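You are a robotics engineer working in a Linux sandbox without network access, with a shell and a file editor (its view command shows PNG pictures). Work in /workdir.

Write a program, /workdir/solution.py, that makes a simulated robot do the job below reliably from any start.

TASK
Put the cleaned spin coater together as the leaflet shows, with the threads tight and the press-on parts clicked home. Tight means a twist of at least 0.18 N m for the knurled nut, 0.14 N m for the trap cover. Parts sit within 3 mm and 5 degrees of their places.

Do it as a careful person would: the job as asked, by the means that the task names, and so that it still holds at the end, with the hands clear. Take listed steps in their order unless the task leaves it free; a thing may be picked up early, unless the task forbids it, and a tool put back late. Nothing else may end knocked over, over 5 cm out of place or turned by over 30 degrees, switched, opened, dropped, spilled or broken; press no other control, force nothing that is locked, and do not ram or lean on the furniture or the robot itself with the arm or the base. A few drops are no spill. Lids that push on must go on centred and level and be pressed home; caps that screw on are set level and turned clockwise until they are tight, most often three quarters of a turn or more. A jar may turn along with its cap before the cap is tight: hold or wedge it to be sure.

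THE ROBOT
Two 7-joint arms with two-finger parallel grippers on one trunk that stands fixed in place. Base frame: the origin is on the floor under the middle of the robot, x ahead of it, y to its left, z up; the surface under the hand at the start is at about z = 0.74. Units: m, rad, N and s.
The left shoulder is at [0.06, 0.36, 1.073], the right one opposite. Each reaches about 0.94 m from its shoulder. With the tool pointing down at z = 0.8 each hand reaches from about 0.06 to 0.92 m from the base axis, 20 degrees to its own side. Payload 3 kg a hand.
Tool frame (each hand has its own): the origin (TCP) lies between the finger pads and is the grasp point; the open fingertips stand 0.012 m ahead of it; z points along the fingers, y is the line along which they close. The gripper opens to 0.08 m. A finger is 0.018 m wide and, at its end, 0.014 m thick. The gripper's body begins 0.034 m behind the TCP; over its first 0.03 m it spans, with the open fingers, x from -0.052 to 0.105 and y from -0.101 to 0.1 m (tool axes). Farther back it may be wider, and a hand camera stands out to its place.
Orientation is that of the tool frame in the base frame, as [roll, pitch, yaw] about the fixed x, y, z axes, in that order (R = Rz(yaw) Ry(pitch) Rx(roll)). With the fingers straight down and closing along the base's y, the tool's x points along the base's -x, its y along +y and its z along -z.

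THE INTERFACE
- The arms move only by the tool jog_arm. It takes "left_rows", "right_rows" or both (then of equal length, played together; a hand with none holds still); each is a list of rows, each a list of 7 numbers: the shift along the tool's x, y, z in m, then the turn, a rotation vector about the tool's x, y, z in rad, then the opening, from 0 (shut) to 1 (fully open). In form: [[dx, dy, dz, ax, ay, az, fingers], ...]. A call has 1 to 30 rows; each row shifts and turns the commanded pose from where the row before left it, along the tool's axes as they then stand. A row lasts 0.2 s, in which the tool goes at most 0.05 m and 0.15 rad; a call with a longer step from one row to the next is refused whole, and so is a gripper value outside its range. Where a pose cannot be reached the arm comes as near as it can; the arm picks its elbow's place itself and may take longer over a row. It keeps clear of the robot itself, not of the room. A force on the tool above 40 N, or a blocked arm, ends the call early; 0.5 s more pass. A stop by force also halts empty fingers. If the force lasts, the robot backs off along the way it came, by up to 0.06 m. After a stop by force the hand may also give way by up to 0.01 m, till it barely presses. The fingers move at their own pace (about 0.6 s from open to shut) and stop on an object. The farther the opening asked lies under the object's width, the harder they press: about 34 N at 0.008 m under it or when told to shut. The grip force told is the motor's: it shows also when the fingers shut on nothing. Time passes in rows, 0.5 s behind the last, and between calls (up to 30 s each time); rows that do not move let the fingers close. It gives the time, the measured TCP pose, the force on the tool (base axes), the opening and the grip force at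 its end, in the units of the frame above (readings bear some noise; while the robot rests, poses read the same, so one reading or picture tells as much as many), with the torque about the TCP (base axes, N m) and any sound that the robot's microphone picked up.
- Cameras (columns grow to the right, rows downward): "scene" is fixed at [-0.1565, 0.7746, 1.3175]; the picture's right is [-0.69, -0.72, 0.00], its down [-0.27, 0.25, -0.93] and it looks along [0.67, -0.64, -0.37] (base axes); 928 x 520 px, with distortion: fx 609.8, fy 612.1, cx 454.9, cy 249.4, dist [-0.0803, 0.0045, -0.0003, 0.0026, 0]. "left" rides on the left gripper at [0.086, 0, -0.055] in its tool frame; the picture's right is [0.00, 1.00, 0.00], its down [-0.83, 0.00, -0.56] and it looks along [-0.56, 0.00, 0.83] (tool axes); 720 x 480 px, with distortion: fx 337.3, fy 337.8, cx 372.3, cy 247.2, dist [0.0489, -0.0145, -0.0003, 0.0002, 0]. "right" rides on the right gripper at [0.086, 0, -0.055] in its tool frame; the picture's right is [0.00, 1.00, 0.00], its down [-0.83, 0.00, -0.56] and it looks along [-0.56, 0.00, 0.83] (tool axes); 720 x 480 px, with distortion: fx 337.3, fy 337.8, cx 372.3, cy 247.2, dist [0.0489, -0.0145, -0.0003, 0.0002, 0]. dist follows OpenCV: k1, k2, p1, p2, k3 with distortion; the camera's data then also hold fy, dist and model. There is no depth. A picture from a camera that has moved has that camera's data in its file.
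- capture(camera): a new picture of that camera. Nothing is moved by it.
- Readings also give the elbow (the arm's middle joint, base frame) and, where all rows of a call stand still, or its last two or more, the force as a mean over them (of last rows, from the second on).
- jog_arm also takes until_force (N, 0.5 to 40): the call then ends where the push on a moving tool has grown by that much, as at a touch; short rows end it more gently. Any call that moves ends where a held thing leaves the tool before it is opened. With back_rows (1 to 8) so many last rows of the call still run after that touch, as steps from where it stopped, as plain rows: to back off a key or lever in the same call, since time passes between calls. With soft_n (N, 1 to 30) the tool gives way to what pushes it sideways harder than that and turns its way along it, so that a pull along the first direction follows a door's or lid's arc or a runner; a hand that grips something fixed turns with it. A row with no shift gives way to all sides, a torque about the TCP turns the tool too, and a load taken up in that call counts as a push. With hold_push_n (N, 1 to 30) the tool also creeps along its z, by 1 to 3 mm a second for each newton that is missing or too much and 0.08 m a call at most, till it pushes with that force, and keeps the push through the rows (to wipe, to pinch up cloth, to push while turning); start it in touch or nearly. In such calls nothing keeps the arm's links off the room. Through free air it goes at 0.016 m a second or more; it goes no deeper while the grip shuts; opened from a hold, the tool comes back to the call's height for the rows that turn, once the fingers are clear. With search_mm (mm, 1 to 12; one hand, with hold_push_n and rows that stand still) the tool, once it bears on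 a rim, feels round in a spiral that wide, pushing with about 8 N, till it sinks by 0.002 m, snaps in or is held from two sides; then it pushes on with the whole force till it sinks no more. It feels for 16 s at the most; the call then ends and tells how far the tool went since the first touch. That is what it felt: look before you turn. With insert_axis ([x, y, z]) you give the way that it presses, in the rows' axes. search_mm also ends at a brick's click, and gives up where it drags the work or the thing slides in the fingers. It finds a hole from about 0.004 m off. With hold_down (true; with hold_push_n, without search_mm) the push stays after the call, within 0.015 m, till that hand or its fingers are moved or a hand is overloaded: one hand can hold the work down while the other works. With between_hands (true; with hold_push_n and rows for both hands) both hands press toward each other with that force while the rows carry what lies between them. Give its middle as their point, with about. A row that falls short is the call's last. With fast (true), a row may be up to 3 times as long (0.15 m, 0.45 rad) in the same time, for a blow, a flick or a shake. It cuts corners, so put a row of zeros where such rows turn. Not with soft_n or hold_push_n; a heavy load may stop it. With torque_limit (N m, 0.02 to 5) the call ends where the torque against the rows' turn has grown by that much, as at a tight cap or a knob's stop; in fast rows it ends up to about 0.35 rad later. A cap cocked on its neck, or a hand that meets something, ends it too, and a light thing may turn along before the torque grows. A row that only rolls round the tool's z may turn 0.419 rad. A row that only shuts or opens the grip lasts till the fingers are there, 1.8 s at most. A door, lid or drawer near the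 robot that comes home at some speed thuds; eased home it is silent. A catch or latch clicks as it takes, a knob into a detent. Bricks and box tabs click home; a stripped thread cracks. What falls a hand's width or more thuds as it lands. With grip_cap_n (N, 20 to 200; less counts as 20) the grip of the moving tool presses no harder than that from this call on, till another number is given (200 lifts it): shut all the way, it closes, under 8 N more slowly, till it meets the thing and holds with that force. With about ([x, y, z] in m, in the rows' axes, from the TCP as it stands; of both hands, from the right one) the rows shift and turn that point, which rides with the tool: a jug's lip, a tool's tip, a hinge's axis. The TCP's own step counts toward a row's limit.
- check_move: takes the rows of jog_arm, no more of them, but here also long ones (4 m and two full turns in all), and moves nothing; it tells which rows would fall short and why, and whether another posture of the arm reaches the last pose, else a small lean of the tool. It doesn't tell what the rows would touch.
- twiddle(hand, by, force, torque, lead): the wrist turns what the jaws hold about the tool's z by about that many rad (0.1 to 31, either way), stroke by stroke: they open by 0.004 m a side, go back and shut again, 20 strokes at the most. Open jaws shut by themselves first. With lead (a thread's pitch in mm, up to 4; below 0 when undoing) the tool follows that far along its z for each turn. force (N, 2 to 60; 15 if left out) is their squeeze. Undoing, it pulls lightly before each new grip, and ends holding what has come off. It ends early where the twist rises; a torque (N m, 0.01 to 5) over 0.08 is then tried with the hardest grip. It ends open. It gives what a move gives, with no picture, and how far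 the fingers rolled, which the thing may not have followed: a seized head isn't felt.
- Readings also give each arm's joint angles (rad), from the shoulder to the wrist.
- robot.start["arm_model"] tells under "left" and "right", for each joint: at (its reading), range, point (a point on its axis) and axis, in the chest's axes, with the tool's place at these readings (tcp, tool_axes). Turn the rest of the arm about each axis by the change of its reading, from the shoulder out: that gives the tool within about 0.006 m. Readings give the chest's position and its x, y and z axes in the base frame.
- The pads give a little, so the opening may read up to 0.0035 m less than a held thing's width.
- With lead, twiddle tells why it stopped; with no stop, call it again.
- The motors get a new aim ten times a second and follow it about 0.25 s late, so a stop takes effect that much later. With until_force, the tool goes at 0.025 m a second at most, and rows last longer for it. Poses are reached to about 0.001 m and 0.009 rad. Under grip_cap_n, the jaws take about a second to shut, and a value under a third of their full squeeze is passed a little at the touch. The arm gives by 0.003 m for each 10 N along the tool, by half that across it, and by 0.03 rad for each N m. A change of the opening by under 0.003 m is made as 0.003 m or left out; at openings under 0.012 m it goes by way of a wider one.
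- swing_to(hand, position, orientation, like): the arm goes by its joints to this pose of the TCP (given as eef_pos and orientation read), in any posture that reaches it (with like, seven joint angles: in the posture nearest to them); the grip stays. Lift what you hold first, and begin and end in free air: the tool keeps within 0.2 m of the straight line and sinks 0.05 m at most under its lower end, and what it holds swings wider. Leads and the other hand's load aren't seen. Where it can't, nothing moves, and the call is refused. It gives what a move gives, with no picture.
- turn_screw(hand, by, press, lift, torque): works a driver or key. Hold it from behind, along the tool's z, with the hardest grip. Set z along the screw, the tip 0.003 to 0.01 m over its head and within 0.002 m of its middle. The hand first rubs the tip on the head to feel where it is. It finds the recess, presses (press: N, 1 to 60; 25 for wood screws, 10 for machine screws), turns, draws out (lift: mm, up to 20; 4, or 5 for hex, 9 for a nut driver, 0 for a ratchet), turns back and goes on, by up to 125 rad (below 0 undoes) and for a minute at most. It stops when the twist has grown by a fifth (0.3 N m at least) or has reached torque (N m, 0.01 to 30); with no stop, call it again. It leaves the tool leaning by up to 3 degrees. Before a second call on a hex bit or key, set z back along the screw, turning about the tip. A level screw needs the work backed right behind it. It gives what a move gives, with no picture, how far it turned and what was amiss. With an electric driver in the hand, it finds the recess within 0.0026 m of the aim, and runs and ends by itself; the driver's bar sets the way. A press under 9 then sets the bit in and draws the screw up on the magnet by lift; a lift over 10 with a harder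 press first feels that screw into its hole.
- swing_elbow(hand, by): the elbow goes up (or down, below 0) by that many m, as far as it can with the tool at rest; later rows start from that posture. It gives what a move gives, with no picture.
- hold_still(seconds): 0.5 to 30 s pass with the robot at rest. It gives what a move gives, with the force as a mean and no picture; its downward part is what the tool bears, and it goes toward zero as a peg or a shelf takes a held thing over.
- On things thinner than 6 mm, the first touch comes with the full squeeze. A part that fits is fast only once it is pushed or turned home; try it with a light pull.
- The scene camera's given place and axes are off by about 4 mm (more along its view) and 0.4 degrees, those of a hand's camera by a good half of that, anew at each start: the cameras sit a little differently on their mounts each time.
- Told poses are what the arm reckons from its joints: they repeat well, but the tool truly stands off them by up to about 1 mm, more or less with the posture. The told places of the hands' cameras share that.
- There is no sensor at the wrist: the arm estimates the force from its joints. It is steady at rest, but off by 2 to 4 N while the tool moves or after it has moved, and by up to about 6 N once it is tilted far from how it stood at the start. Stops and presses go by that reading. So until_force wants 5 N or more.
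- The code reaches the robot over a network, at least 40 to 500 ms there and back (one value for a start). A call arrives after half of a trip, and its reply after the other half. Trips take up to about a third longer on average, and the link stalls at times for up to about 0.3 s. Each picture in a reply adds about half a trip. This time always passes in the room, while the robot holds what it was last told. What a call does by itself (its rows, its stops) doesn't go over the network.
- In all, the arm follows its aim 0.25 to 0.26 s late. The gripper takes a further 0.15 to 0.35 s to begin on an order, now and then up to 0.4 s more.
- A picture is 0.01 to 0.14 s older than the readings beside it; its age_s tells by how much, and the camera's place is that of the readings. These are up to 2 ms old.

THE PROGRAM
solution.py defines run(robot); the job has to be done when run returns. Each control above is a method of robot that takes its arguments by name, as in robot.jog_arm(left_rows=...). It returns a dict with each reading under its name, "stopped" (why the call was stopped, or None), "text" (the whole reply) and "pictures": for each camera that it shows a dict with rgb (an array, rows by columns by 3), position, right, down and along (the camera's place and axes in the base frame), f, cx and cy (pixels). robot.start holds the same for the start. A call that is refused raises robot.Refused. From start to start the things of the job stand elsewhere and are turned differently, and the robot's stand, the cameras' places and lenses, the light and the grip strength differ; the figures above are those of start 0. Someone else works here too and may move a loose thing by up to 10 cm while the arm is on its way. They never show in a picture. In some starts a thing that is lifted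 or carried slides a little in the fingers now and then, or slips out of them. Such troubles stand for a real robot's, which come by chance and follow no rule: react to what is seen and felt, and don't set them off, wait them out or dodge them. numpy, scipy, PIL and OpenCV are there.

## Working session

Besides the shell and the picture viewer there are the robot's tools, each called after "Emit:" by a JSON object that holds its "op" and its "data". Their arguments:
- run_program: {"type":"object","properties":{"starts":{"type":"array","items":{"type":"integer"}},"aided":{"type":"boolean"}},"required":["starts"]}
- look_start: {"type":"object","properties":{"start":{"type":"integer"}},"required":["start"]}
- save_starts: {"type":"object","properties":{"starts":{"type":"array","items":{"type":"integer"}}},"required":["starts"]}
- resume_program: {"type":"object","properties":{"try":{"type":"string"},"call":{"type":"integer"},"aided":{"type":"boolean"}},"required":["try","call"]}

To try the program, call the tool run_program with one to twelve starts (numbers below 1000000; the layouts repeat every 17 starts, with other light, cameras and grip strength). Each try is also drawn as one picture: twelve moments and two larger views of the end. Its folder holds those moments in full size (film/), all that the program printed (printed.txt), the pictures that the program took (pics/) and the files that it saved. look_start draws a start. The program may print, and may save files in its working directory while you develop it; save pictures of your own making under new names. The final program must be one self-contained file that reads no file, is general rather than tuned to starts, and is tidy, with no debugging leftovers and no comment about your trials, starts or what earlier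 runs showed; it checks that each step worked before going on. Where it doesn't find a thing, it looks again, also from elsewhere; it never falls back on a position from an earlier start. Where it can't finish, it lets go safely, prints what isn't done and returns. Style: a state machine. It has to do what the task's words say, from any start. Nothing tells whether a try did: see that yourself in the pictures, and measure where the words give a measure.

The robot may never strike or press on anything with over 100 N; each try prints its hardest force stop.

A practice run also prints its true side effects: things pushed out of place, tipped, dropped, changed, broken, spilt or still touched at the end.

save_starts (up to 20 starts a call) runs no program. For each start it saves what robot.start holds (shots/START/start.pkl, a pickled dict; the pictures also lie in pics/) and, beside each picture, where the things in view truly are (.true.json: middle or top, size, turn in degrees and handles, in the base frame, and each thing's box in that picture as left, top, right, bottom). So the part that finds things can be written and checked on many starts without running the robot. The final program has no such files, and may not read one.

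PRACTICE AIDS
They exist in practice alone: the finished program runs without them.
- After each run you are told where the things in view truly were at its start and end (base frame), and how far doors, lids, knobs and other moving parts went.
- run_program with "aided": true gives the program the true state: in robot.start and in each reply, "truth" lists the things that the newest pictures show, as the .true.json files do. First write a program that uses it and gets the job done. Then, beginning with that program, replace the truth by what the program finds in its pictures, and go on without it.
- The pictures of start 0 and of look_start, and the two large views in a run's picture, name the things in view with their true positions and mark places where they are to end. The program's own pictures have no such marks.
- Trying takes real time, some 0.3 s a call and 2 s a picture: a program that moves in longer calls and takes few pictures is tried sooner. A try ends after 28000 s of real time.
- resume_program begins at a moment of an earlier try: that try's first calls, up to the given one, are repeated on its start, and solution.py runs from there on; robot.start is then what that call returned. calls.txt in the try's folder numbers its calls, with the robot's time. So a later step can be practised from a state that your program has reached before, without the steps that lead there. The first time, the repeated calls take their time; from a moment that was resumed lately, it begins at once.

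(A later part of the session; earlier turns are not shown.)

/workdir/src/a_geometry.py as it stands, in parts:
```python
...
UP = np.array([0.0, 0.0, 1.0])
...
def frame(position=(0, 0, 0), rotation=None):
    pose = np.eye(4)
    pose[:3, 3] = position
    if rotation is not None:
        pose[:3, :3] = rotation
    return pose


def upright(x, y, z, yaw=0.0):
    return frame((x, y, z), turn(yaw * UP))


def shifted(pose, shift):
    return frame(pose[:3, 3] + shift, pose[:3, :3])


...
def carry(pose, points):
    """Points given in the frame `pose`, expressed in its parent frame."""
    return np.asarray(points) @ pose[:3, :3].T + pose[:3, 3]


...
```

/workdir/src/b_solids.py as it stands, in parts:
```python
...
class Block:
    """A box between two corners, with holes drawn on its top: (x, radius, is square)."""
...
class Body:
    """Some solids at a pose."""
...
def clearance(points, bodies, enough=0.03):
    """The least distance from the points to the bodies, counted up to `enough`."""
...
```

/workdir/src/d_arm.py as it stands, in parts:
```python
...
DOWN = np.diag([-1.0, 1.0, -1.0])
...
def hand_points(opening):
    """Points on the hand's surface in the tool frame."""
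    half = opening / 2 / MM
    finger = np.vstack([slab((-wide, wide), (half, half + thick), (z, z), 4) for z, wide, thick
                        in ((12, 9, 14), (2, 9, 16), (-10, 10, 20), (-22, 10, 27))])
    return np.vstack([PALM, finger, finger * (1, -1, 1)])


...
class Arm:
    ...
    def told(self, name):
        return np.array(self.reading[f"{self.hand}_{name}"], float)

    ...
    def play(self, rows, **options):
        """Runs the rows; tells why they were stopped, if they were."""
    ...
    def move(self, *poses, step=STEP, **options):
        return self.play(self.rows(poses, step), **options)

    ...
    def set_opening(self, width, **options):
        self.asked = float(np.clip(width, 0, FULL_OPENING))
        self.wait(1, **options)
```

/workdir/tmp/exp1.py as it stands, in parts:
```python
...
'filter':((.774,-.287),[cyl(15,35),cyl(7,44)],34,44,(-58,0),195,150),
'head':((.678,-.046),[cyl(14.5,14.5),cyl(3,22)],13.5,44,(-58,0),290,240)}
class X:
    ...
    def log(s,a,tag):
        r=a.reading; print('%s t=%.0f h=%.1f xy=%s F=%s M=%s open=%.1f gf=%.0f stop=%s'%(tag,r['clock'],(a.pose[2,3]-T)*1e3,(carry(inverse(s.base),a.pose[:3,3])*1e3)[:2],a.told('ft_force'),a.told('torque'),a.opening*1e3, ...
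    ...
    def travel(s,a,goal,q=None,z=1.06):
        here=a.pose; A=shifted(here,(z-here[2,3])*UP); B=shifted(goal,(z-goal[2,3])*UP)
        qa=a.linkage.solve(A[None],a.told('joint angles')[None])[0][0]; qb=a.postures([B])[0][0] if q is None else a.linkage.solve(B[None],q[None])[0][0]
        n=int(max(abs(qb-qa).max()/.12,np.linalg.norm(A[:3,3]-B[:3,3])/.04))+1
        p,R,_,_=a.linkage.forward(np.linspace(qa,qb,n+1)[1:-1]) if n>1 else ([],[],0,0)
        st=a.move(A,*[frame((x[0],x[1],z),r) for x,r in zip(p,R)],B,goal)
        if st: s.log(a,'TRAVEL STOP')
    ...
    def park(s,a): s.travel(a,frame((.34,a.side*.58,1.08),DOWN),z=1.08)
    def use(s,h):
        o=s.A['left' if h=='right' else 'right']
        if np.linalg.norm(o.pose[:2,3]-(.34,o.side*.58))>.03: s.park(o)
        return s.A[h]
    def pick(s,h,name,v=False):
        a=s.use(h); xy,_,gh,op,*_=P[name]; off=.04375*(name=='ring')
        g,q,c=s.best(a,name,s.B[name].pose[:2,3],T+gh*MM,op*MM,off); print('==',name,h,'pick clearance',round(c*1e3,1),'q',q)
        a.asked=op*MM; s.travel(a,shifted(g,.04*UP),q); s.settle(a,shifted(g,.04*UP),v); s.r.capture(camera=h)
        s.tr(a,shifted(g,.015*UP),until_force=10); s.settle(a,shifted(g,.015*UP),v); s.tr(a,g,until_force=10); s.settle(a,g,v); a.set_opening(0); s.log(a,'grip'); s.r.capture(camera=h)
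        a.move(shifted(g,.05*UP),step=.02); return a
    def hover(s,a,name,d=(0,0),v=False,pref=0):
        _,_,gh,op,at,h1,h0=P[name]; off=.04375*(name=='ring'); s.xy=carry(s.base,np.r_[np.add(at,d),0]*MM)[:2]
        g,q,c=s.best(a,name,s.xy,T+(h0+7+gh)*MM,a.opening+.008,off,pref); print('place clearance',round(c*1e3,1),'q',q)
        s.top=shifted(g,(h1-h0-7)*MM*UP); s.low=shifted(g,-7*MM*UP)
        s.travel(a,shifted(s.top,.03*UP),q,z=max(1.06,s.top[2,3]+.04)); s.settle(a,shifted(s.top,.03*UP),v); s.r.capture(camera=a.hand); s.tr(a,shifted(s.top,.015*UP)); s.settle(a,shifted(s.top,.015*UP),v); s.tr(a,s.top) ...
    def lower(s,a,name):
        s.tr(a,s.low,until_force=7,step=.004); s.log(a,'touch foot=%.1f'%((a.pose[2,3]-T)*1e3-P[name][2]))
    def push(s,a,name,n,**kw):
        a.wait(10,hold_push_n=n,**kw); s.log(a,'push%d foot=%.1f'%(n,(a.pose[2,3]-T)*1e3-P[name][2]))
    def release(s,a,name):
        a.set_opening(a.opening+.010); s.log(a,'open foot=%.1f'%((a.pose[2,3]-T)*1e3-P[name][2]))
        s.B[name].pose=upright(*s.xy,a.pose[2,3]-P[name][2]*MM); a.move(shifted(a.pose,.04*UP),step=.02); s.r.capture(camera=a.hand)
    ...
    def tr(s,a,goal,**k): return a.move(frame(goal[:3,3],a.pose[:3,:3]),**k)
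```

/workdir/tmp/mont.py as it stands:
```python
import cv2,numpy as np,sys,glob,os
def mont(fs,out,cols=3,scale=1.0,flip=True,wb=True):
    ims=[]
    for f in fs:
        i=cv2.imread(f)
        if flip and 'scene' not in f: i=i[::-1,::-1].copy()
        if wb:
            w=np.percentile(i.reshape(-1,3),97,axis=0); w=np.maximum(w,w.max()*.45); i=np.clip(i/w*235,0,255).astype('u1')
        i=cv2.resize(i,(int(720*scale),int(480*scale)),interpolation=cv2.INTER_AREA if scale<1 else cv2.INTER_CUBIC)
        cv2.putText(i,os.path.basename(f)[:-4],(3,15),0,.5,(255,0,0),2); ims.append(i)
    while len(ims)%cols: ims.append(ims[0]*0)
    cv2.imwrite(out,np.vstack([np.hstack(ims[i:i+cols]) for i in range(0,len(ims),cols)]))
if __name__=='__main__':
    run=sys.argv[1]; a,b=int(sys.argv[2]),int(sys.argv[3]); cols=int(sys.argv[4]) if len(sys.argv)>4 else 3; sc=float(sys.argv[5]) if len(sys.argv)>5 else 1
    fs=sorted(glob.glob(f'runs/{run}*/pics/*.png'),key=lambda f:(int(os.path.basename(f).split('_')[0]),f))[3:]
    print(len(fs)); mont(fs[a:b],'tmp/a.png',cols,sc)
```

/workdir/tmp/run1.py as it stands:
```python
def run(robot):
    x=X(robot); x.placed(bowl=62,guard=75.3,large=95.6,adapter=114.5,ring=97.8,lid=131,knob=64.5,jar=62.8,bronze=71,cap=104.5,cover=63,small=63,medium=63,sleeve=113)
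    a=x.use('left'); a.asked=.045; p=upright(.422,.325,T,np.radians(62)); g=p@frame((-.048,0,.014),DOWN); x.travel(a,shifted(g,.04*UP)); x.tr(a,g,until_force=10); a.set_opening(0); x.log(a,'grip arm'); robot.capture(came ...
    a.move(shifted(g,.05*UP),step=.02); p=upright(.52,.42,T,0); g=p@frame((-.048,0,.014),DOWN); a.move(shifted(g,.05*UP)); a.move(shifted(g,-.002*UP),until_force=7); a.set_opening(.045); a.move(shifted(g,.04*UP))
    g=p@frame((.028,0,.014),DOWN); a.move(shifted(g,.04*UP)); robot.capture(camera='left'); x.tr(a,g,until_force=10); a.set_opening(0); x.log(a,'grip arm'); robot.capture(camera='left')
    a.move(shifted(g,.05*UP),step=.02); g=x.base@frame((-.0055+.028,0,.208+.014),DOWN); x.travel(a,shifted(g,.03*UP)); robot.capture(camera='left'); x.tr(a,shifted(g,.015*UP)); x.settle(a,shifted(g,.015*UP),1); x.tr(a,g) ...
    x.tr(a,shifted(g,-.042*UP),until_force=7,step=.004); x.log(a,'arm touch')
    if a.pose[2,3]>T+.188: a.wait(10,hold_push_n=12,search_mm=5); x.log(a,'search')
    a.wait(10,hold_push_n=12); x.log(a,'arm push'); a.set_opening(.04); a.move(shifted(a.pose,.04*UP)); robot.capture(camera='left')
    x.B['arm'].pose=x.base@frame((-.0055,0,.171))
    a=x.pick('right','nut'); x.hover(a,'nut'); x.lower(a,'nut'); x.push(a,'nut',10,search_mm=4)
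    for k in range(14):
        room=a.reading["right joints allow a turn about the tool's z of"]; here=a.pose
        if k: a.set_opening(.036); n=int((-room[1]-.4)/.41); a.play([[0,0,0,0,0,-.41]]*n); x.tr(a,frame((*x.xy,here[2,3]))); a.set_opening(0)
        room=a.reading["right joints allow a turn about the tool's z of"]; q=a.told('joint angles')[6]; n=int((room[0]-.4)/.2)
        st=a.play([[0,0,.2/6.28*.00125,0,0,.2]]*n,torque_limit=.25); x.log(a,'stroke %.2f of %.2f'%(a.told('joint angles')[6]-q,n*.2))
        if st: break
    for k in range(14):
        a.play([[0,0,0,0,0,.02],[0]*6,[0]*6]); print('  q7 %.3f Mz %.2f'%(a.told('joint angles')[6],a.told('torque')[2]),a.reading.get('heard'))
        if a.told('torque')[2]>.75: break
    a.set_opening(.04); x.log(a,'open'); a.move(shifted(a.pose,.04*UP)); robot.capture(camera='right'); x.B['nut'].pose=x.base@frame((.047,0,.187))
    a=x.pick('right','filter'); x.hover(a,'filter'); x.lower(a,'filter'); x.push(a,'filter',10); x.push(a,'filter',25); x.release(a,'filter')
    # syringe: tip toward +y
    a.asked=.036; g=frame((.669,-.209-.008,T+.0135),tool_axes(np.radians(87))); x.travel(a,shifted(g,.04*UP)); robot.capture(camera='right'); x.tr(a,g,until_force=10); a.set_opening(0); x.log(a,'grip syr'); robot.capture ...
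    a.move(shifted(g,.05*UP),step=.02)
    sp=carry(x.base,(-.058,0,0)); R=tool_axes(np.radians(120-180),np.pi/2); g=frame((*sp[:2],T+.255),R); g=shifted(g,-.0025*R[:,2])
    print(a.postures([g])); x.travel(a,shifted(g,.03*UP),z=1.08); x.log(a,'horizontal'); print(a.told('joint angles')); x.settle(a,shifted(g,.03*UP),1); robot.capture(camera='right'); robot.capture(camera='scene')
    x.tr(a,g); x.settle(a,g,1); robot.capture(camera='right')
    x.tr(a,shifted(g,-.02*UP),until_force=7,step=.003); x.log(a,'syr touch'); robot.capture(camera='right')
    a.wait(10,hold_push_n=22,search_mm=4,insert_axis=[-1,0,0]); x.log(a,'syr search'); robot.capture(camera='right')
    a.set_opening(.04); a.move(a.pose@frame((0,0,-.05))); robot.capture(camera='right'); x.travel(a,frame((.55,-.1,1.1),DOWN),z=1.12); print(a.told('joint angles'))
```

Emit:
{"op": "resume_program", "data": {"try": "011_start9", "call": 434}}

```text
start 9: the program ran to its end; ended at 1067 s after 130 calls; force stops 1, the hardest at 40 N; side effects: none; picture: runs/012_start9/film.png
truly, at the start (base frame, m): coater base middle [0.578, 0.143, 0.842], turned -87.0 degrees; catch bowl middle [0.555, 0.381, 0.761], turned -90.0 degrees; spindle guard middle [0.377, 0.192, 0.746], turned -5.0 degrees; fragment adapter middle [0.688, -0.367, 0.745], turned -125.0 degrees; splash ring middle [0.781, 0.348, 0.759], turned -104.0 degrees; coater lid middle [0.594, 0.547, 0.753], turned -77.0 degrees; post sleeve middle [0.449, -0.076, 0.769], turned -3.0 degrees; dispense arm middle [0.422, 0.325, 0.748], turned 62.0 degrees; syringe filter middle [0.774, -0.287, 0.762], turned -78.0 degrees; bronze element middle [0.376, -0.32, 0.752], turned 34.0 degrees; waste jar middle [0.531,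 -0.07, 0.765], turned -52.0 degrees; medium chuck middle [0.425, 0.022, 0.751], turned -135.0 degrees; small chuck middle [0.506, -0.351, 0.751], turned -126.0 degrees; large chuck middle [0.481, -0.173, 0.751], turned 30.0 degrees; knurled nut middle [0.626, -0.189, 0.748], turned -175.0 degrees; resist syringe middle [0.669, -0.209, 0.751], turned 87.0 degrees
truly, at the end (base frame, m): coater base middle [0.578, 0.143, 0.842], turned -87.0 degrees; catch bowl middle [0.576, 0.202, 0.824], turned -70.0 degrees; fragment adapter middle [0.576, 0.201, 0.857], turned -85.0 degrees; splash ring middle [0.576, 0.202, 0.857], turned -124.0 degrees; coater lid middle [0.577, 0.202, 0.884], turned -106.0 degrees; post sleeve middle [0.581, 0.096, 0.882], turned 32.0 degrees; dispense arm middle [0.422, 0.325, 0.748], turned 62.0 degrees; syringe filter middle [0.577, 0.202, 0.894], turned -10.0 degrees; waste jar middle [0.571, 0.032, 0.828], turned -162.0 degrees; medium chuck middle [0.643, 0.099, 0.814], turned 166.0 degrees; small chuck middle [0.52, 0.093, 0.814], turned -83.0 degrees; large chuck middle [0.575, 0.201, 0.847], turned 99.0 degrees; knurled nut middle [0.58, 0.096, 0.935], turned -112.0 degrees; resist syringe middle [0.533, 0.488, 0.751], turned 10.0 degrees; syringe head middle [0.678, -0.047, 0.751], turned 13.0 degrees; trap cover middle [0.641, 0.036, 0.824], turned -146.0 degrees
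p=None {}
stroke 5.06 of 5.40 t=954 h=202.0 xy=[46.46 -1.3 ] F=[-6.2  0.5 -0.8] M=[-0.07 -0.23  0.14] open=25.2 gf=43 stop=None {}
stroke 3.21 of 5.20 t=967 h=200.9 xy=[47.39 -0.65] F=[ 0.4  0.8 -0.1] M=[-0.15  0.   -0.04] open=26.1 gf=43 stop=stopped in row 18 (right hand): the torque grew by the amount asked; the commanded pose is now the m {}
  q7 -0.066 Mz 0.34 None
  q7 -0.042 Mz 0.29 None
  q7 -0.024 Mz 0.31 None
  q7 -0.009 Mz 0.32 None
  q7 0.016 Mz 0.22 None
  q7 0.031 Mz 0.16 None
  q7 0.052 Mz 0.12 None
  q7 0.070 Mz 0.04 None
  q7 0.093 Mz 0.19 None
  q7 0.105 Mz 0.20 None
  q7 0.124 Mz 0.33 None
  q7 0.143 Mz 0.30 None
  q7 0.161 Mz 0.29 None
  q7 0.178 Mz 0.36 None
open t=989 h=200.9 xy=[47.48 -0.85] F=[-1.1 -0.1  0. ] M=[-0.04  0.03  0.14] open=40.1 gf=0 stop=None {}
== filter right pick clearance 14.9 q [ 0.1   0.92 -0.    1.44 -0.    0.77 -0.25]
grip t=1000 h=33.6 xy=[439.75 173.19] F=[ 0.   0.9 -0.3] M=[-0.21 -0.05  0.16] open=28.6 gf=42 stop=None {}
place clearance 3.4 q [ 0.83  0.84  0.    1.16 -0.    1.14 -0.74]
top t=1010 h=229.0 xy=[-57.71  -0.11] F=[-2.2  0.   0.1] M=[-0.12 -0.13  0.32] open=28.6 gf=42 stop=None {}
touch foot=150.3 t=1013 h=184.3 xy=[-57.99   0.2 ] F=[-1.1  1.2 -1.2] M=[-0.29 -0.14  0.23] open=28.6 gf=44 stop=None {}
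push10 foot=135.8 t=1016 h=169.8 xy=[-58.78   0.44] F=[-2.7 -0.6 10.2] M=[-0.2  -0.02  0.02] open=28.6 gf=43 stop=None {}
push25 foot=135.5 t=1019 h=169.5 xy=[-58.97   0.55] F=[-4.7 -4.9 24.5] M=[-0.26  0.12  0.04] open=28.6 gf=43 stop=None {}
open foot=136.6 t=1021 h=170.6 xy=[-58.93   1.55] F=[-0.5  0.   0.5] M=[-0.22 -0.06  0.18] open=38.5 gf=0 stop=None {}
grip syr t=1032 h=13.3 xy=[364.92  71.93] F=[-0.9 -0.3 -0.7] M=[-0.04 -0.03  0.12] open=20.5 gf=43 stop=None {}
(array([[0.34, 0.92, 0.33, 1.31, 1.37, 1.4 , 0.95]]), array([ True]))
horizontal t=1046 h=284.3 xy=[-56.87   0.65] F=[-1.   0.4 -0.6] M=[ 0.01 -0.18  0.27] open=20.5 gf=43 stop=None {}
[0.3  0.88 0.38 1.33 1.34 1.38 0.99]
   err [-0.7   0.06  1.2 ] [ 0.2  -0.2   0.01]
   err [ 0.2  -0.71 -1.13] [0.01 0.19 0.07]
syr touch t=1051 h=234.1 xy=[-56.84   1.14] F=[-0.5 -0.9 -0.7] M=[-0.05 -0.12  0.32] open=20.5 gf=43 stop=None {}
syr search t=1057 h=222.0 xy=[-56.45   0.93] F=[-1.3 -0.3  0.9] M=[-0.1  -0.07  0.3 ] open=20.5 gf=43 stop=stopped in row 10 (right hand): it sank and bears again, or is held from two sides; the commanded po {'the right tool went since the first touch': [-0.0004, -0.0003, -0.0088]}
[0.33 0.   0.16 2.   0.   1.15 0.48]
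```

```bash
cd /workdir; head -24 runs/012_start9/printed.txt | sed -e 's/stop=None {}//' | cut -c1-220; ls runs/012_start9/pics | grep png | tr '\n' ' '; python3 - <<'E'
import sys; sys.path.insert(0,'tmp')
from mont import mont
import glob
fs=sorted(glob.glob(f'runs/012_start9/pics/*.png'))
mont([fs[0],fs[1]]+[f for f in fs[-7:] if 'scene' not in f][1:5],'tmp/b.png',2,1.0)
E
```

```text
grip arm t=797 h=28.5 xy=[-147.41 -171.94] F=[ 1.  -0.8  1.7] M=[ 0.19 -0.02 -0.09] open=0.0 gf=33 
grip arm t=812 h=13.3 xy=[-277.54  -17.9 ] F=[ 0.4 -2.1  0.7] M=[0.23 0.09 0.17] open=0.0 gf=34 
   err [ 1.09  0.22 -0.2 ] [-0.41 -2.   -5.33]
   err [-0.18 -0.24  0.7 ] [-0.41 -2.   -5.33]
arm touch t=826 h=180.2 xy=[22.69 -0.14] F=[-0.4 -0.5  0.7] M=[ 0.15 -0.11  0.03] open=0.0 gf=33 
arm push t=828 h=142.0 xy=[23.08 -0.36] F=[-0.9 -1.2  0.4] M=[ 0.24 -0.01  0.17] open=0.0 gf=33 
== nut right pick clearance 14.9 q [ 0.29  0.67 -0.    2.02 -0.    0.45 -0.23]
grip t=849 h=14.4 xy=[334.77  30.65] F=[-1.1  1.  -0.2] M=[-0.27 -0.17  0.21] open=25.9 gf=43 
place clearance 1.9 q [ 0.72  0.58 -0.    1.6  -0.    0.97 -0.85]
top t=858 h=221.6 xy=[46.94  0.27] F=[-1.  -0.3 -0.2] M=[-0.17 -0.01  0.21] open=25.9 gf=43 
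touch foot=202.5 t=860 h=216.5 xy=[47.02 -0.03] F=[-1.4  0.  -0.6] M=[-0.25 -0.21  0.11] open=25.9 gf=43 stop=stopped in row 4 (right hand): the force on the tool changed by as much as was asked; the commanded  {}
push10 foot=194.6 t=863 h=208.6 xy=[48.07 -1.08] F=[-0.5  0.1  1.5] M=[-0.01  0.02  0.23] open=25.7 gf=42 stop=stopped in row 10 (right hand): it sank and bears again, or is held from two sides; the commanded po {'the ri
stroke 2.45 of 2.60 t=867 h=208.1 xy=[46.97 -1.13] F=[-0.8  3.9 -1.8] M=[-0.09 -0.15  0.18] open=25.7 gf=42 
stroke 5.05 of 5.40 t=881 h=206.6 xy=[47.28 -0.94] F=[-5.4  2.  -0.2] M=[-0.22 -0.2   0.17] open=25.7 gf=43 
stroke 4.88 of 5.20 t=895 h=205.2 xy=[47.27 -1.04] F=[-5.5  1.9  0.2] M=[ 0.1  -0.21  0.11] open=25.7 gf=43 
stroke 5.05 of 5.40 t=909 h=204.1 xy=[47.27 -1.04] F=[-5.1 -4.4 -0.3] M=[ 0.02 -0.15  0.2 ] open=25.0 gf=43 
stroke 4.86 of 5.20 t=926 h=203.6 xy=[46.23 -1.89] F=[-4.  -1.3 -0.6] M=[-0.05 -0.15  0.18] open=26.3 gf=43 
stroke 4.69 of 5.00 t=941 h=202.4 xy=[46.55 -1.51] F=[-5.4 -1.3 -0.1] M=[-0.2  -0.22  0.23] open=26.1 gf=43 
stroke 5.06 of 5.40 t=954 h=202.0 xy=[46.46 -1.3 ] F=[-6.2  0.5 -0.8] M=[-0.07 -0.23  0.14] open=25.2 gf=43 
stroke 3.21 of 5.20 t=967 h=200.9 xy=[47.39 -0.65] F=[ 0.4  0.8 -0.1] M=[-0.15  0.   -0.04] open=26.1 gf=43 stop=stopped in row 18 (right hand): the torque grew by the amount asked; the commanded pose is now the m {}
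  q7 -0.066 Mz 0.34 None
  q7 -0.042 Mz 0.29 None
  q7 -0.024 Mz 0.31 None
  q7 -0.009 Mz 0.32 None
488_right.png 495_left.png 502_left.png 505_left.png 508_left.png 516_left.png 519_right.png 523_right.png 526_right.png 586_right.png 588_right.png 592_right.png 595_right.png 603_right.png 606_right.png 609_right.png 613_right.png 614_scene.png 616_right.png 618_right.png 620_right.png 623_right.png 
```

View /workdir/tmp/b.png

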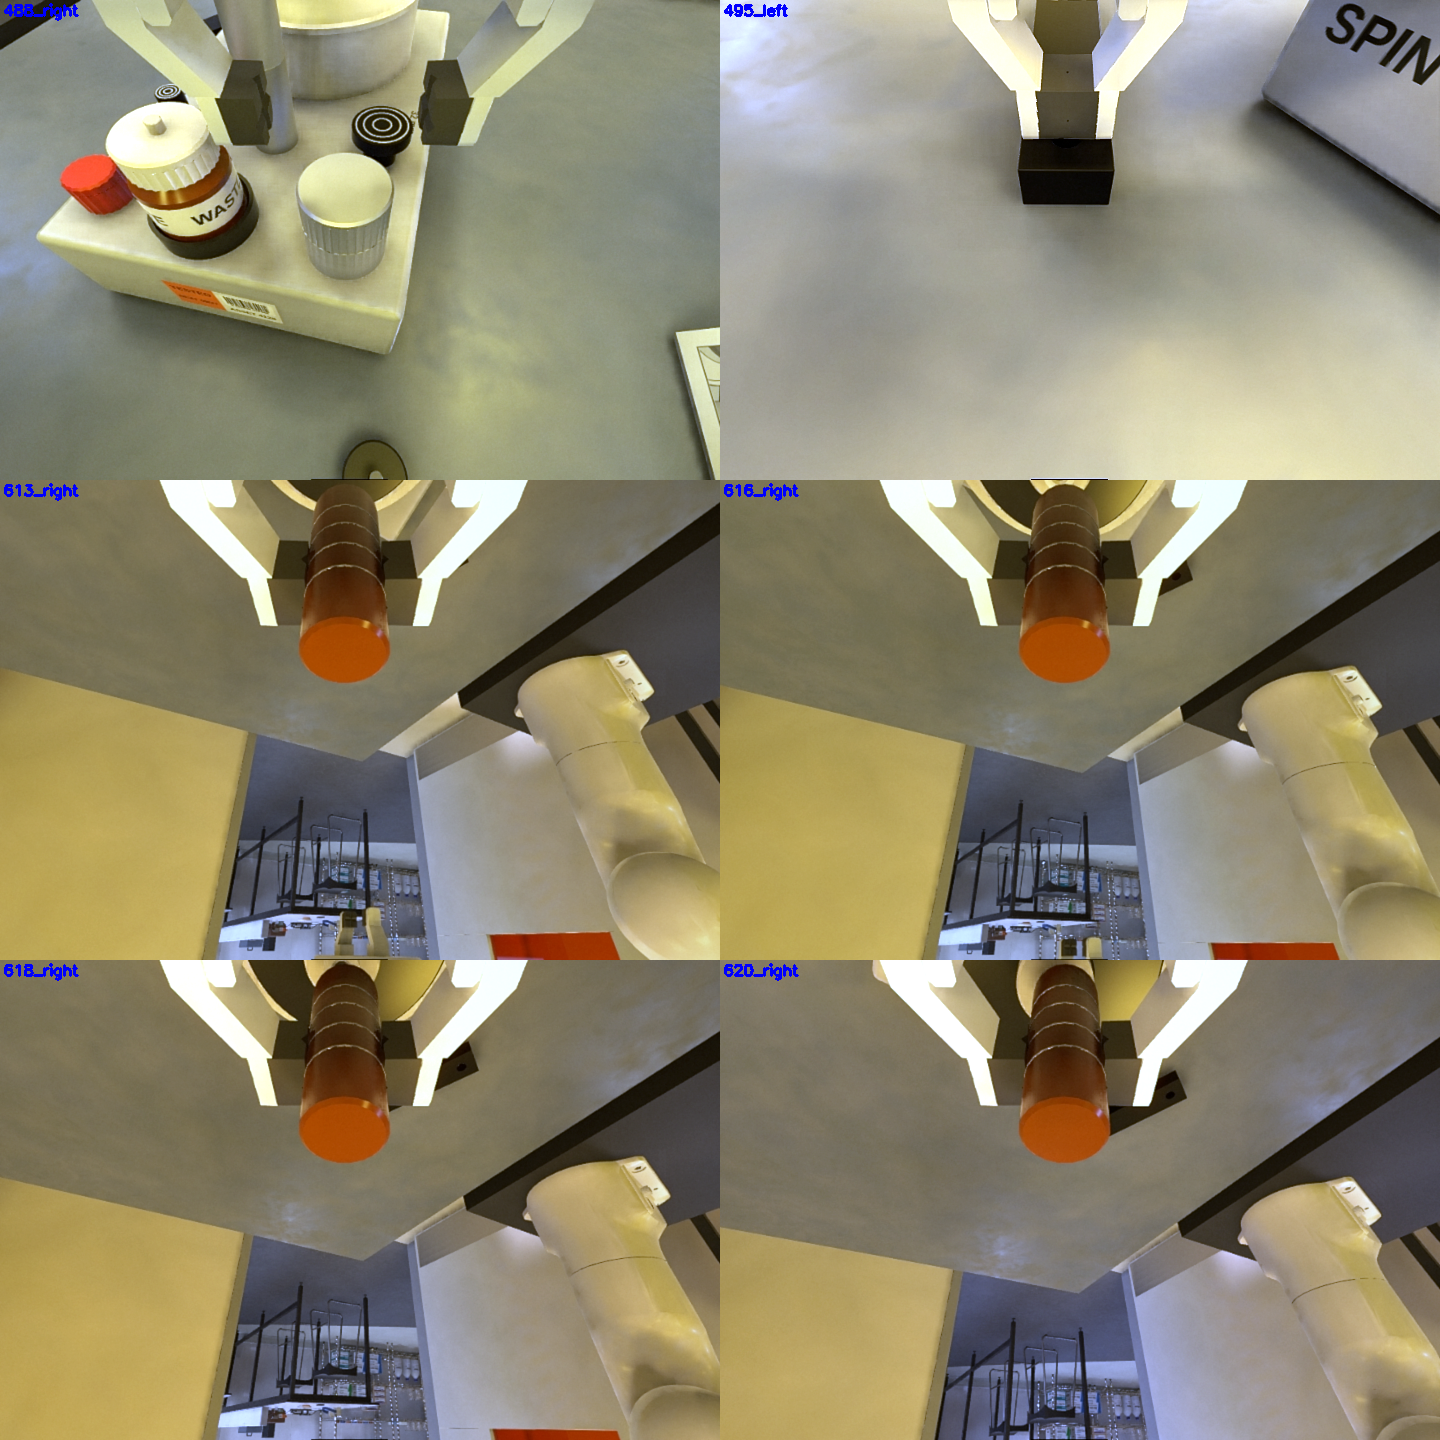

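```bash
cd /workdir; python3 - <<'E'
s=open('tmp/run1.py').read()
i=s.index("    a=x.use('left'); a.asked=.045"); j=s.index("    a.move(shifted(g,.05*UP),step=.02); g=x.base@")
s=s[:i]+"""    a=x.use('left'); a.asked=.045; p=upright(.422,.325,T,np.radians(62)); g=p@frame((.045,0,.014),DOWN); x.travel(a,shifted(g,.04*UP)); robot.capture(camera='left'); x.tr(a,g,until_force=10); a.set_opening(0); x.log(a,'grip arm'); robot.capture(camera='left')
    if a.opening<.02: return
"""+s[j:].replace("-.0055+.028","-.0055+.045")
i=s.index("    for k in range(14):\n        room"); j=s.index("    a.set_opening(.04); x.log(a,'open')")
s=s[:i]+"""    done=0
    for k in range(14):
        room=a.reading["right joints allow a turn about the tool's z of"]; here=a.pose
        if k: a.set_opening(.036); n=int((-room[1]-.5)/.41); a.play([[0,0,0,0,0,-.41]]*n); x.tr(a,frame((*x.xy,here[2,3]))); a.set_opening(0)
        room=a.reading["right joints allow a turn about the tool's z of"]; n=min(int((room[0]-.5)/.4),int((35.5-done)/.4)); done+=n*.4
        st=a.play([[0,0,0,0,0,.4]]*n,torque_limit=.5); x.log(a,'stroke %.2f'%(n*.4))
        if st or done>35: break
    a.set_opening(.036); room=a.reading["right joints allow a turn about the tool's z of"]; n=int((-room[1]-.5)/.41); a.play([[0,0,0,0,0,-.41]]*n); x.tr(a,frame((*x.xy,T+.201))); a.set_opening(0)
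    out=[]
    for k in range(40):
        a.play([[0,0,0,0,0,.1]]); out.append(a.told('torque')[2])
        if a.reading.get('heard'): print(k,a.reading['heard'])
        if out[-1]>.6: break
    print(np.array(out))
"""+s[j:]
s+="""    a=x.pick('right','head'); x.hover(a,'head'); x.lower(a,'head'); x.push(a,'head',8); x.push(a,'head',25); x.release(a,'head'); x.park(a)
"""
s=s.replace("x.tr(a,shifted(g,-.02*UP),until_force=7,step=.003)","x.tr(a,shifted(g,-.025*UP),until_force=7,step=.003)").replace("x.log(a,'syr search');","x.log(a,'syr search'); x.tr(a,shifted(a.pose,-.008*UP),until_force=25,step=.002); x.log(a,'syr press');")
open('tmp/run1.py','w').write(s)
s=open('tmp/exp1.py').read().replace("(-58,0),290,240)","(-58,0),285,240)"); open('tmp/exp1.py','w').write(s)
E
cat src/a_geometry.py src/b_solids.py src/d_arm.py tmp/exp1.py tmp/run1.py > solution.py; python3 -c "
from solution import *
b=Body([Block((-140,-90,0),(140,90,63))],upright(.578,.143,T,np.radians(-87)));p=upright(.422,.325,T,np.radians(62))
for o in (.03,.04,.045,.05): print(clearance(carry(p@frame((o,0,.014),DOWN),hand_points(.045)),[b]))"
```

```text
0.005952773865427252
0.01452444687244836
0.018810283375958914
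0.023096119879469523
```

Emit:
{"op": "resume_program", "data": {"try": "011_start9", "call": 434}}

```text
start 9: the program ran to its end; ended at 1120 s after 171 calls; force stops 0; side effects: none; picture: runs/013_start9/film.png
truly, at the start (base frame, m): coater base middle [0.578, 0.143, 0.842], turned -87.0 degrees; catch bowl middle [0.555, 0.381, 0.761], turned -90.0 degrees; spindle guard middle [0.377, 0.192, 0.746], turned -5.0 degrees; fragment adapter middle [0.688, -0.367, 0.745], turned -125.0 degrees; splash ring middle [0.781, 0.348, 0.759], turned -104.0 degrees; coater lid middle [0.594, 0.547, 0.753], turned -77.0 degrees; post sleeve middle [0.449, -0.076, 0.769], turned -3.0 degrees; dispense arm middle [0.422, 0.325, 0.748], turned 62.0 degrees; syringe filter middle [0.774, -0.287, 0.762], turned -78.0 degrees; bronze element middle [0.376, -0.32, 0.752], turned 34.0 degrees; waste jar middle [0.531, -0.07, 0.765], turned -52.0 degrees; medium chuck middle [0.425, 0.022, 0.751], turned -135.0 degrees; small chuck middle [0.506, -0.351, 0.751], turned -126.0 degrees; large chuck middle [0.481, -0.173, 0.751], turned 30.0 degrees; knurled nut middle [0.626, -0.189, 0.748], turned -175.0 degrees; resist syringe middle [0.669, -0.209, 0.751], turned 87.0 degrees
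truly, at the end (base frame, m): coater base middle [0.578, 0.143, 0.842], turned -87.0 degrees; catch bowl middle [0.576, 0.202, 0.824], turned -70.0 degrees; splash ring middle [0.576, 0.202, 0.857], turned -124.0 degrees; coater lid middle [0.576, 0.201, 0.884], turned -105.0 degrees; post sleeve middle [0.581, 0.096, 0.882], turned 32.0 degrees; dispense arm middle [0.579, 0.149, 0.919], turned -89.0 degrees; syringe filter middle [0.578, 0.202, 0.923], turned -3.0 degrees; waste jar middle [0.571, 0.032, 0.828], turned -162.0 degrees; medium chuck middle [0.643, 0.099, 0.814], turned 166.0 degrees; small chuck middle [0.52, 0.093, 0.814], turned -83.0 degrees; knurled nut middle [0.58, 0.096, 0.935], turned -154.0 degrees; resist syringe middle [0.578, 0.202, 0.974], turned -58.0 degrees; syringe head middle [0.578, 0.202, 1.014], turned -77.0 degrees; trap cover middle [0.641, 0.036, 0.824], turned -146.0 degrees; vent cap middle [0.571, 0.032, 0.853], turned 163.0 degrees; speed knob middle [0.517, 0.03, 0.814], turned 122.0 degrees
006 h=221.1 xy=[-58.22  -0.39] F=[-1.2  0.   0.6] M=[-0.11 -0.16  0.25] open=28.6 gf=43 stop=stopped in row 5 (right hand): the force on the tool changed by as much as was asked; the commanded  {}
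push10 foot=187.1 t=1009 h=221.1 xy=[-58.4   -0.08] F=[-2.9 -2.1  9.6] M=[-0.18 -0.09  0.25] open=28.6 gf=43 stop=None {}
push25 foot=187.1 t=1012 h=221.1 xy=[-59.06   0.75] F=[-4.5 -5.5 25.7] M=[-0.26  0.01  0.26] open=28.6 gf=42 stop=None {}
open foot=187.2 t=1014 h=221.2 xy=[-59.33   1.57] F=[-1.1  0.  -0.3] M=[-0.23 -0.04  0.16] open=38.7 gf=0 stop=None {}
grip syr t=1025 h=13.5 xy=[364.7   71.64] F=[-1.4  0.5  0.1] M=[-0.13 -0.08  0.21] open=20.5 gf=43 stop=None {}
(array([[0.34, 0.92, 0.33, 1.31, 1.37, 1.4 , 0.95]]), array([ True]))
horizontal t=1039 h=283.6 xy=[-57.5    2.08] F=[-0.4  0.4  0.2] M=[ 0.02 -0.1   0.37] open=20.5 gf=43 stop=None {}
[0.3  0.89 0.38 1.32 1.34 1.38 0.98]
   err [-1.4   1.62  1.1 ] [-2.99 -4.52 -7.55]
   err [ 3.    0.27 -0.43] [-1.8  -2.43 -6.35]
syr touch t=1044 h=244.2 xy=[-54.86   2.75] F=[2.7 1.5 1.2] M=[ 0.07 -0.16  0.36] open=20.5 gf=43 stop=stopped in row 8 (right hand): the force on the tool changed by as much as was asked; the commanded  {}
syr search t=1062 h=243.6 xy=[-52.6    3.94] F=[ 2.3 -0.6  6.4] M=[ 0.16 -0.31  0.27] open=20.3 gf=43 stop=None {'the right tool went since the first touch': [0.0016, -0.0023, -0.0004]}
syr press t=1064 h=242.3 xy=[-53.43   3.38] F=[ 1.2  0.5 18. ] M=[ 0.11 -0.32  0.17] open=20.3 gf=43 stop=None {'heard': 'snap'}
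[0.3  0.   0.19 1.99 0.   1.14 0.48]
== head right pick clearance 7.5 q [ 0.47  0.9  -0.    1.56 -0.    0.68 -2.15]
grip t=1087 h=14.1 xy=[194.76  89.26] F=[-1.4 -0.1  0.2] M=[-0.14 -0.13  0.18] open=27.7 gf=43 stop=None {}
place clearance 14.9 q [ 0.83  0.79  0.    1.07 -0.    1.29 -0.22]
top t=1097 h=299.1 xy=[-58.01  -0.3 ] F=[-1.   0.1  0.1] M=[-0.12 -0.09  0.19] open=27.7 gf=43 stop=None {}
touch foot=271.0 t=1100 h=284.5 xy=[-58.29   0.21] F=[-1.1  0.   0.2] M=[-0.06 -0.22  0.14] open=27.7 gf=43 stop=stopped in row 6 (right hand): the force on the tool changed by as much as was asked; the commanded  {}
push8 foot=269.6 t=1102 h=283.1 xy=[-58.59   0.23] F=[0.5 0.3 7.8] M=[-0.16 -0.03  0.21] open=27.7 gf=43 stop=None {}
push25 foot=263.2 t=1105 h=276.7 xy=[-58.64   1.23] F=[-0.1 -1.8 25.1] M=[-0.31  0.02  0.18] open=27.7 gf=43 stop=None {'heard': 'snap'}
open foot=262.2 t=1107 h=275.7 xy=[-58.63   1.53] F=[-2.7 -0.7  0.3] M=[-0.15 -0.19  0.19] open=37.8 gf=0 stop=None {}
```

```bash
cd /workdir; head -28 runs/013_start9/printed.txt | sed -e 's/stop=None {}//' | cut -c1-250; ls runs/013_start9/pics | grep png | tr '\n' ' '; python3 - <<'E'
import sys; sys.path.insert(0,'tmp')
from mont import mont
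import glob
fs=sorted(glob.glob(f'runs/013_start9/pics/*.png'))
mont([fs[i] for i in (2,3,4,12,13,-1)],'tmp/b.png',2,1.0)
E
```

```text
grip arm t=797 h=13.3 xy=[-228.11 -124.94] F=[ 0.7 -0.6  2.6] M=[0.21 0.08 0.1 ] open=27.9 gf=43 
   err [ 0.6  -0.23  0.  ] [ 1.59 -7.   -0.33]
   err [ 0.47  0.36 -0.2 ] [ 3.59 -7.   -1.32]
arm touch t=813 h=199.3 xy=[39.62  0.13] F=[-0.7 -1.5 -0.3] M=[0.   0.02 0.  ] open=27.9 gf=43 stop=stopped in row 8 (left hand): the force on the tool changed by as much as was asked; the commanded p {}
search t=818 h=184.2 xy=[40.49 -0.61] F=[-0.5 -2.   0.4] M=[ 0.18 -0.03  0.07] open=27.9 gf=42 stop=stopped in row 10 (left hand): it sank and bears again, or is held from two sides; the commanded pos {'the left tool went since the first touch': [-0.
arm push t=820 h=184.2 xy=[40.49 -0.61] F=[-3.5  0.3 10.8] M=[0.21 0.09 0.07] open=27.9 gf=43 
== nut right pick clearance 14.9 q [ 0.29  0.67 -0.    2.02 -0.    0.45 -0.23]
grip t=840 h=14.6 xy=[334.67  30.65] F=[-1.8  0.3  0. ] M=[-0.17 -0.14  0.1 ] open=25.9 gf=43 
place clearance 1.9 q [ 0.72  0.58 -0.    1.6  -0.    0.97 -0.85]
top t=849 h=221.9 xy=[46.46  0.7 ] F=[-0.9  1.2 -0.6] M=[-0.18 -0.13  0.21] open=25.9 gf=43 
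touch foot=203.0 t=850 h=217.0 xy=[46.71 -0.32] F=[-1.4  0.8 -0.9] M=[-0.11 -0.01  0.32] open=25.9 gf=43 stop=stopped in row 3 (right hand): the force on the tool changed by as much as was asked; the commanded  {}
push10 foot=194.8 t=854 h=208.8 xy=[47.27 -1.04] F=[-1.5  1.1  0.2] M=[-0.15 -0.16  0.25] open=25.2 gf=43 stop=stopped in row 10 (right hand): it sank and bears again, or is held from two sides; the commanded po {'the right tool went since the first 
stroke 2.40 t=856 h=208.4 xy=[47.58 -0.96] F=[-1.5 -0.2 -0.2] M=[-0.13 -0.1   0.15] open=25.2 gf=44 
stroke 4.80 t=867 h=207.8 xy=[46.86 -1.32] F=[-2.5 -2.8  0.1] M=[-0.08 -0.14  0.2 ] open=25.7 gf=43 
stroke 4.80 t=877 h=206.7 xy=[46.76 -1.42] F=[-5.7 -2.4  0.3] M=[ 0.03 -0.23  0.21] open=25.2 gf=44 
stroke 4.80 t=889 h=205.9 xy=[46.65 -1.51] F=[-4.  -0.9 -0.1] M=[-0.3  -0.07  0.06] open=25.2 gf=43 
stroke 4.80 t=900 h=205.3 xy=[46.76 -1.32] F=[-6.   1.1 -0.1] M=[-0.28 -0.08  0.15] open=25.6 gf=43 
stroke 4.40 t=911 h=204.3 xy=[46.63 -1.91] F=[-8.6 -2.6 -0.5] M=[ 0.1  -0.24  0.04] open=25.2 gf=43 
stroke 4.80 t=921 h=203.7 xy=[47.79 -0.77] F=[-3.6 -0.4  0.5] M=[-0.31  0.12  0.22] open=25.2 gf=43 
stroke 4.40 t=932 h=203.4 xy=[46.83 -2.02] F=[-9.2 -1.5 -0.3] M=[ 0.06 -0.11  0.07] open=25.0 gf=43 
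[0.12 0.16 0.2  0.18 0.16 0.1  0.15 0.2  0.16 0.19 0.17 0.12 0.19 0.17 0.15 0.08 0.11 0.22 0.12 0.2  0.21 0.05 0.16 0.27 0.17 0.29 0.31 0.37 0.54 0.52 0.45 0.37 0.49
 0.3  0.2  0.21 0.52 0.63]
open t=983 h=199.4 xy=[46.84  0.28] F=[-1.9  0.7  1.5] M=[-0.29 -0.07  0.19] open=39.6 gf=0 
== filter right pick clearance 14.9 q [ 0.1   0.92 -0.    1.44 -0.    0.77 -0.25]
grip t=995 h=34.5 xy=[439.17 173.42] F=[-1.2  1.6 -0.5] M=[-0.37 -0.07  0.11] open=28.6 gf=43 
place clearance 3.4 q [ 0.83  0.84  0.    1.16 -0.    1.14 -0.74]
top t=1005 h=228.8 xy=[-59.02  -0.35] F=[-1.3 -0.1 -0.1] M=[-0.15 -0.08  0.17] open=28.6 gf=43 
touch foot=187.1 t=1006 h=221.1 xy=[-58.22  -0.39] F=[-1.2  0.   0.6] M=[-0.11 -0.16  0.25] open=28.6 gf=43 stop=stopped in row 5 (right hand): the force on the tool changed by as much as was asked; the commanded  {}
489_right.png 493_left.png 496_left.png 500_left.png 509_left.png 512_right.png 516_right.png 519_right.png 607_right.png 609_right.png 613_right.png 616_right.png 625_right.png 627_right.png 630_right.png 634_right.png 635_scene.png 637_right.png 639_right.png 642_right.png 645_right.png 648_right.png 652_right.png 655_right.png 664_right.png 
```

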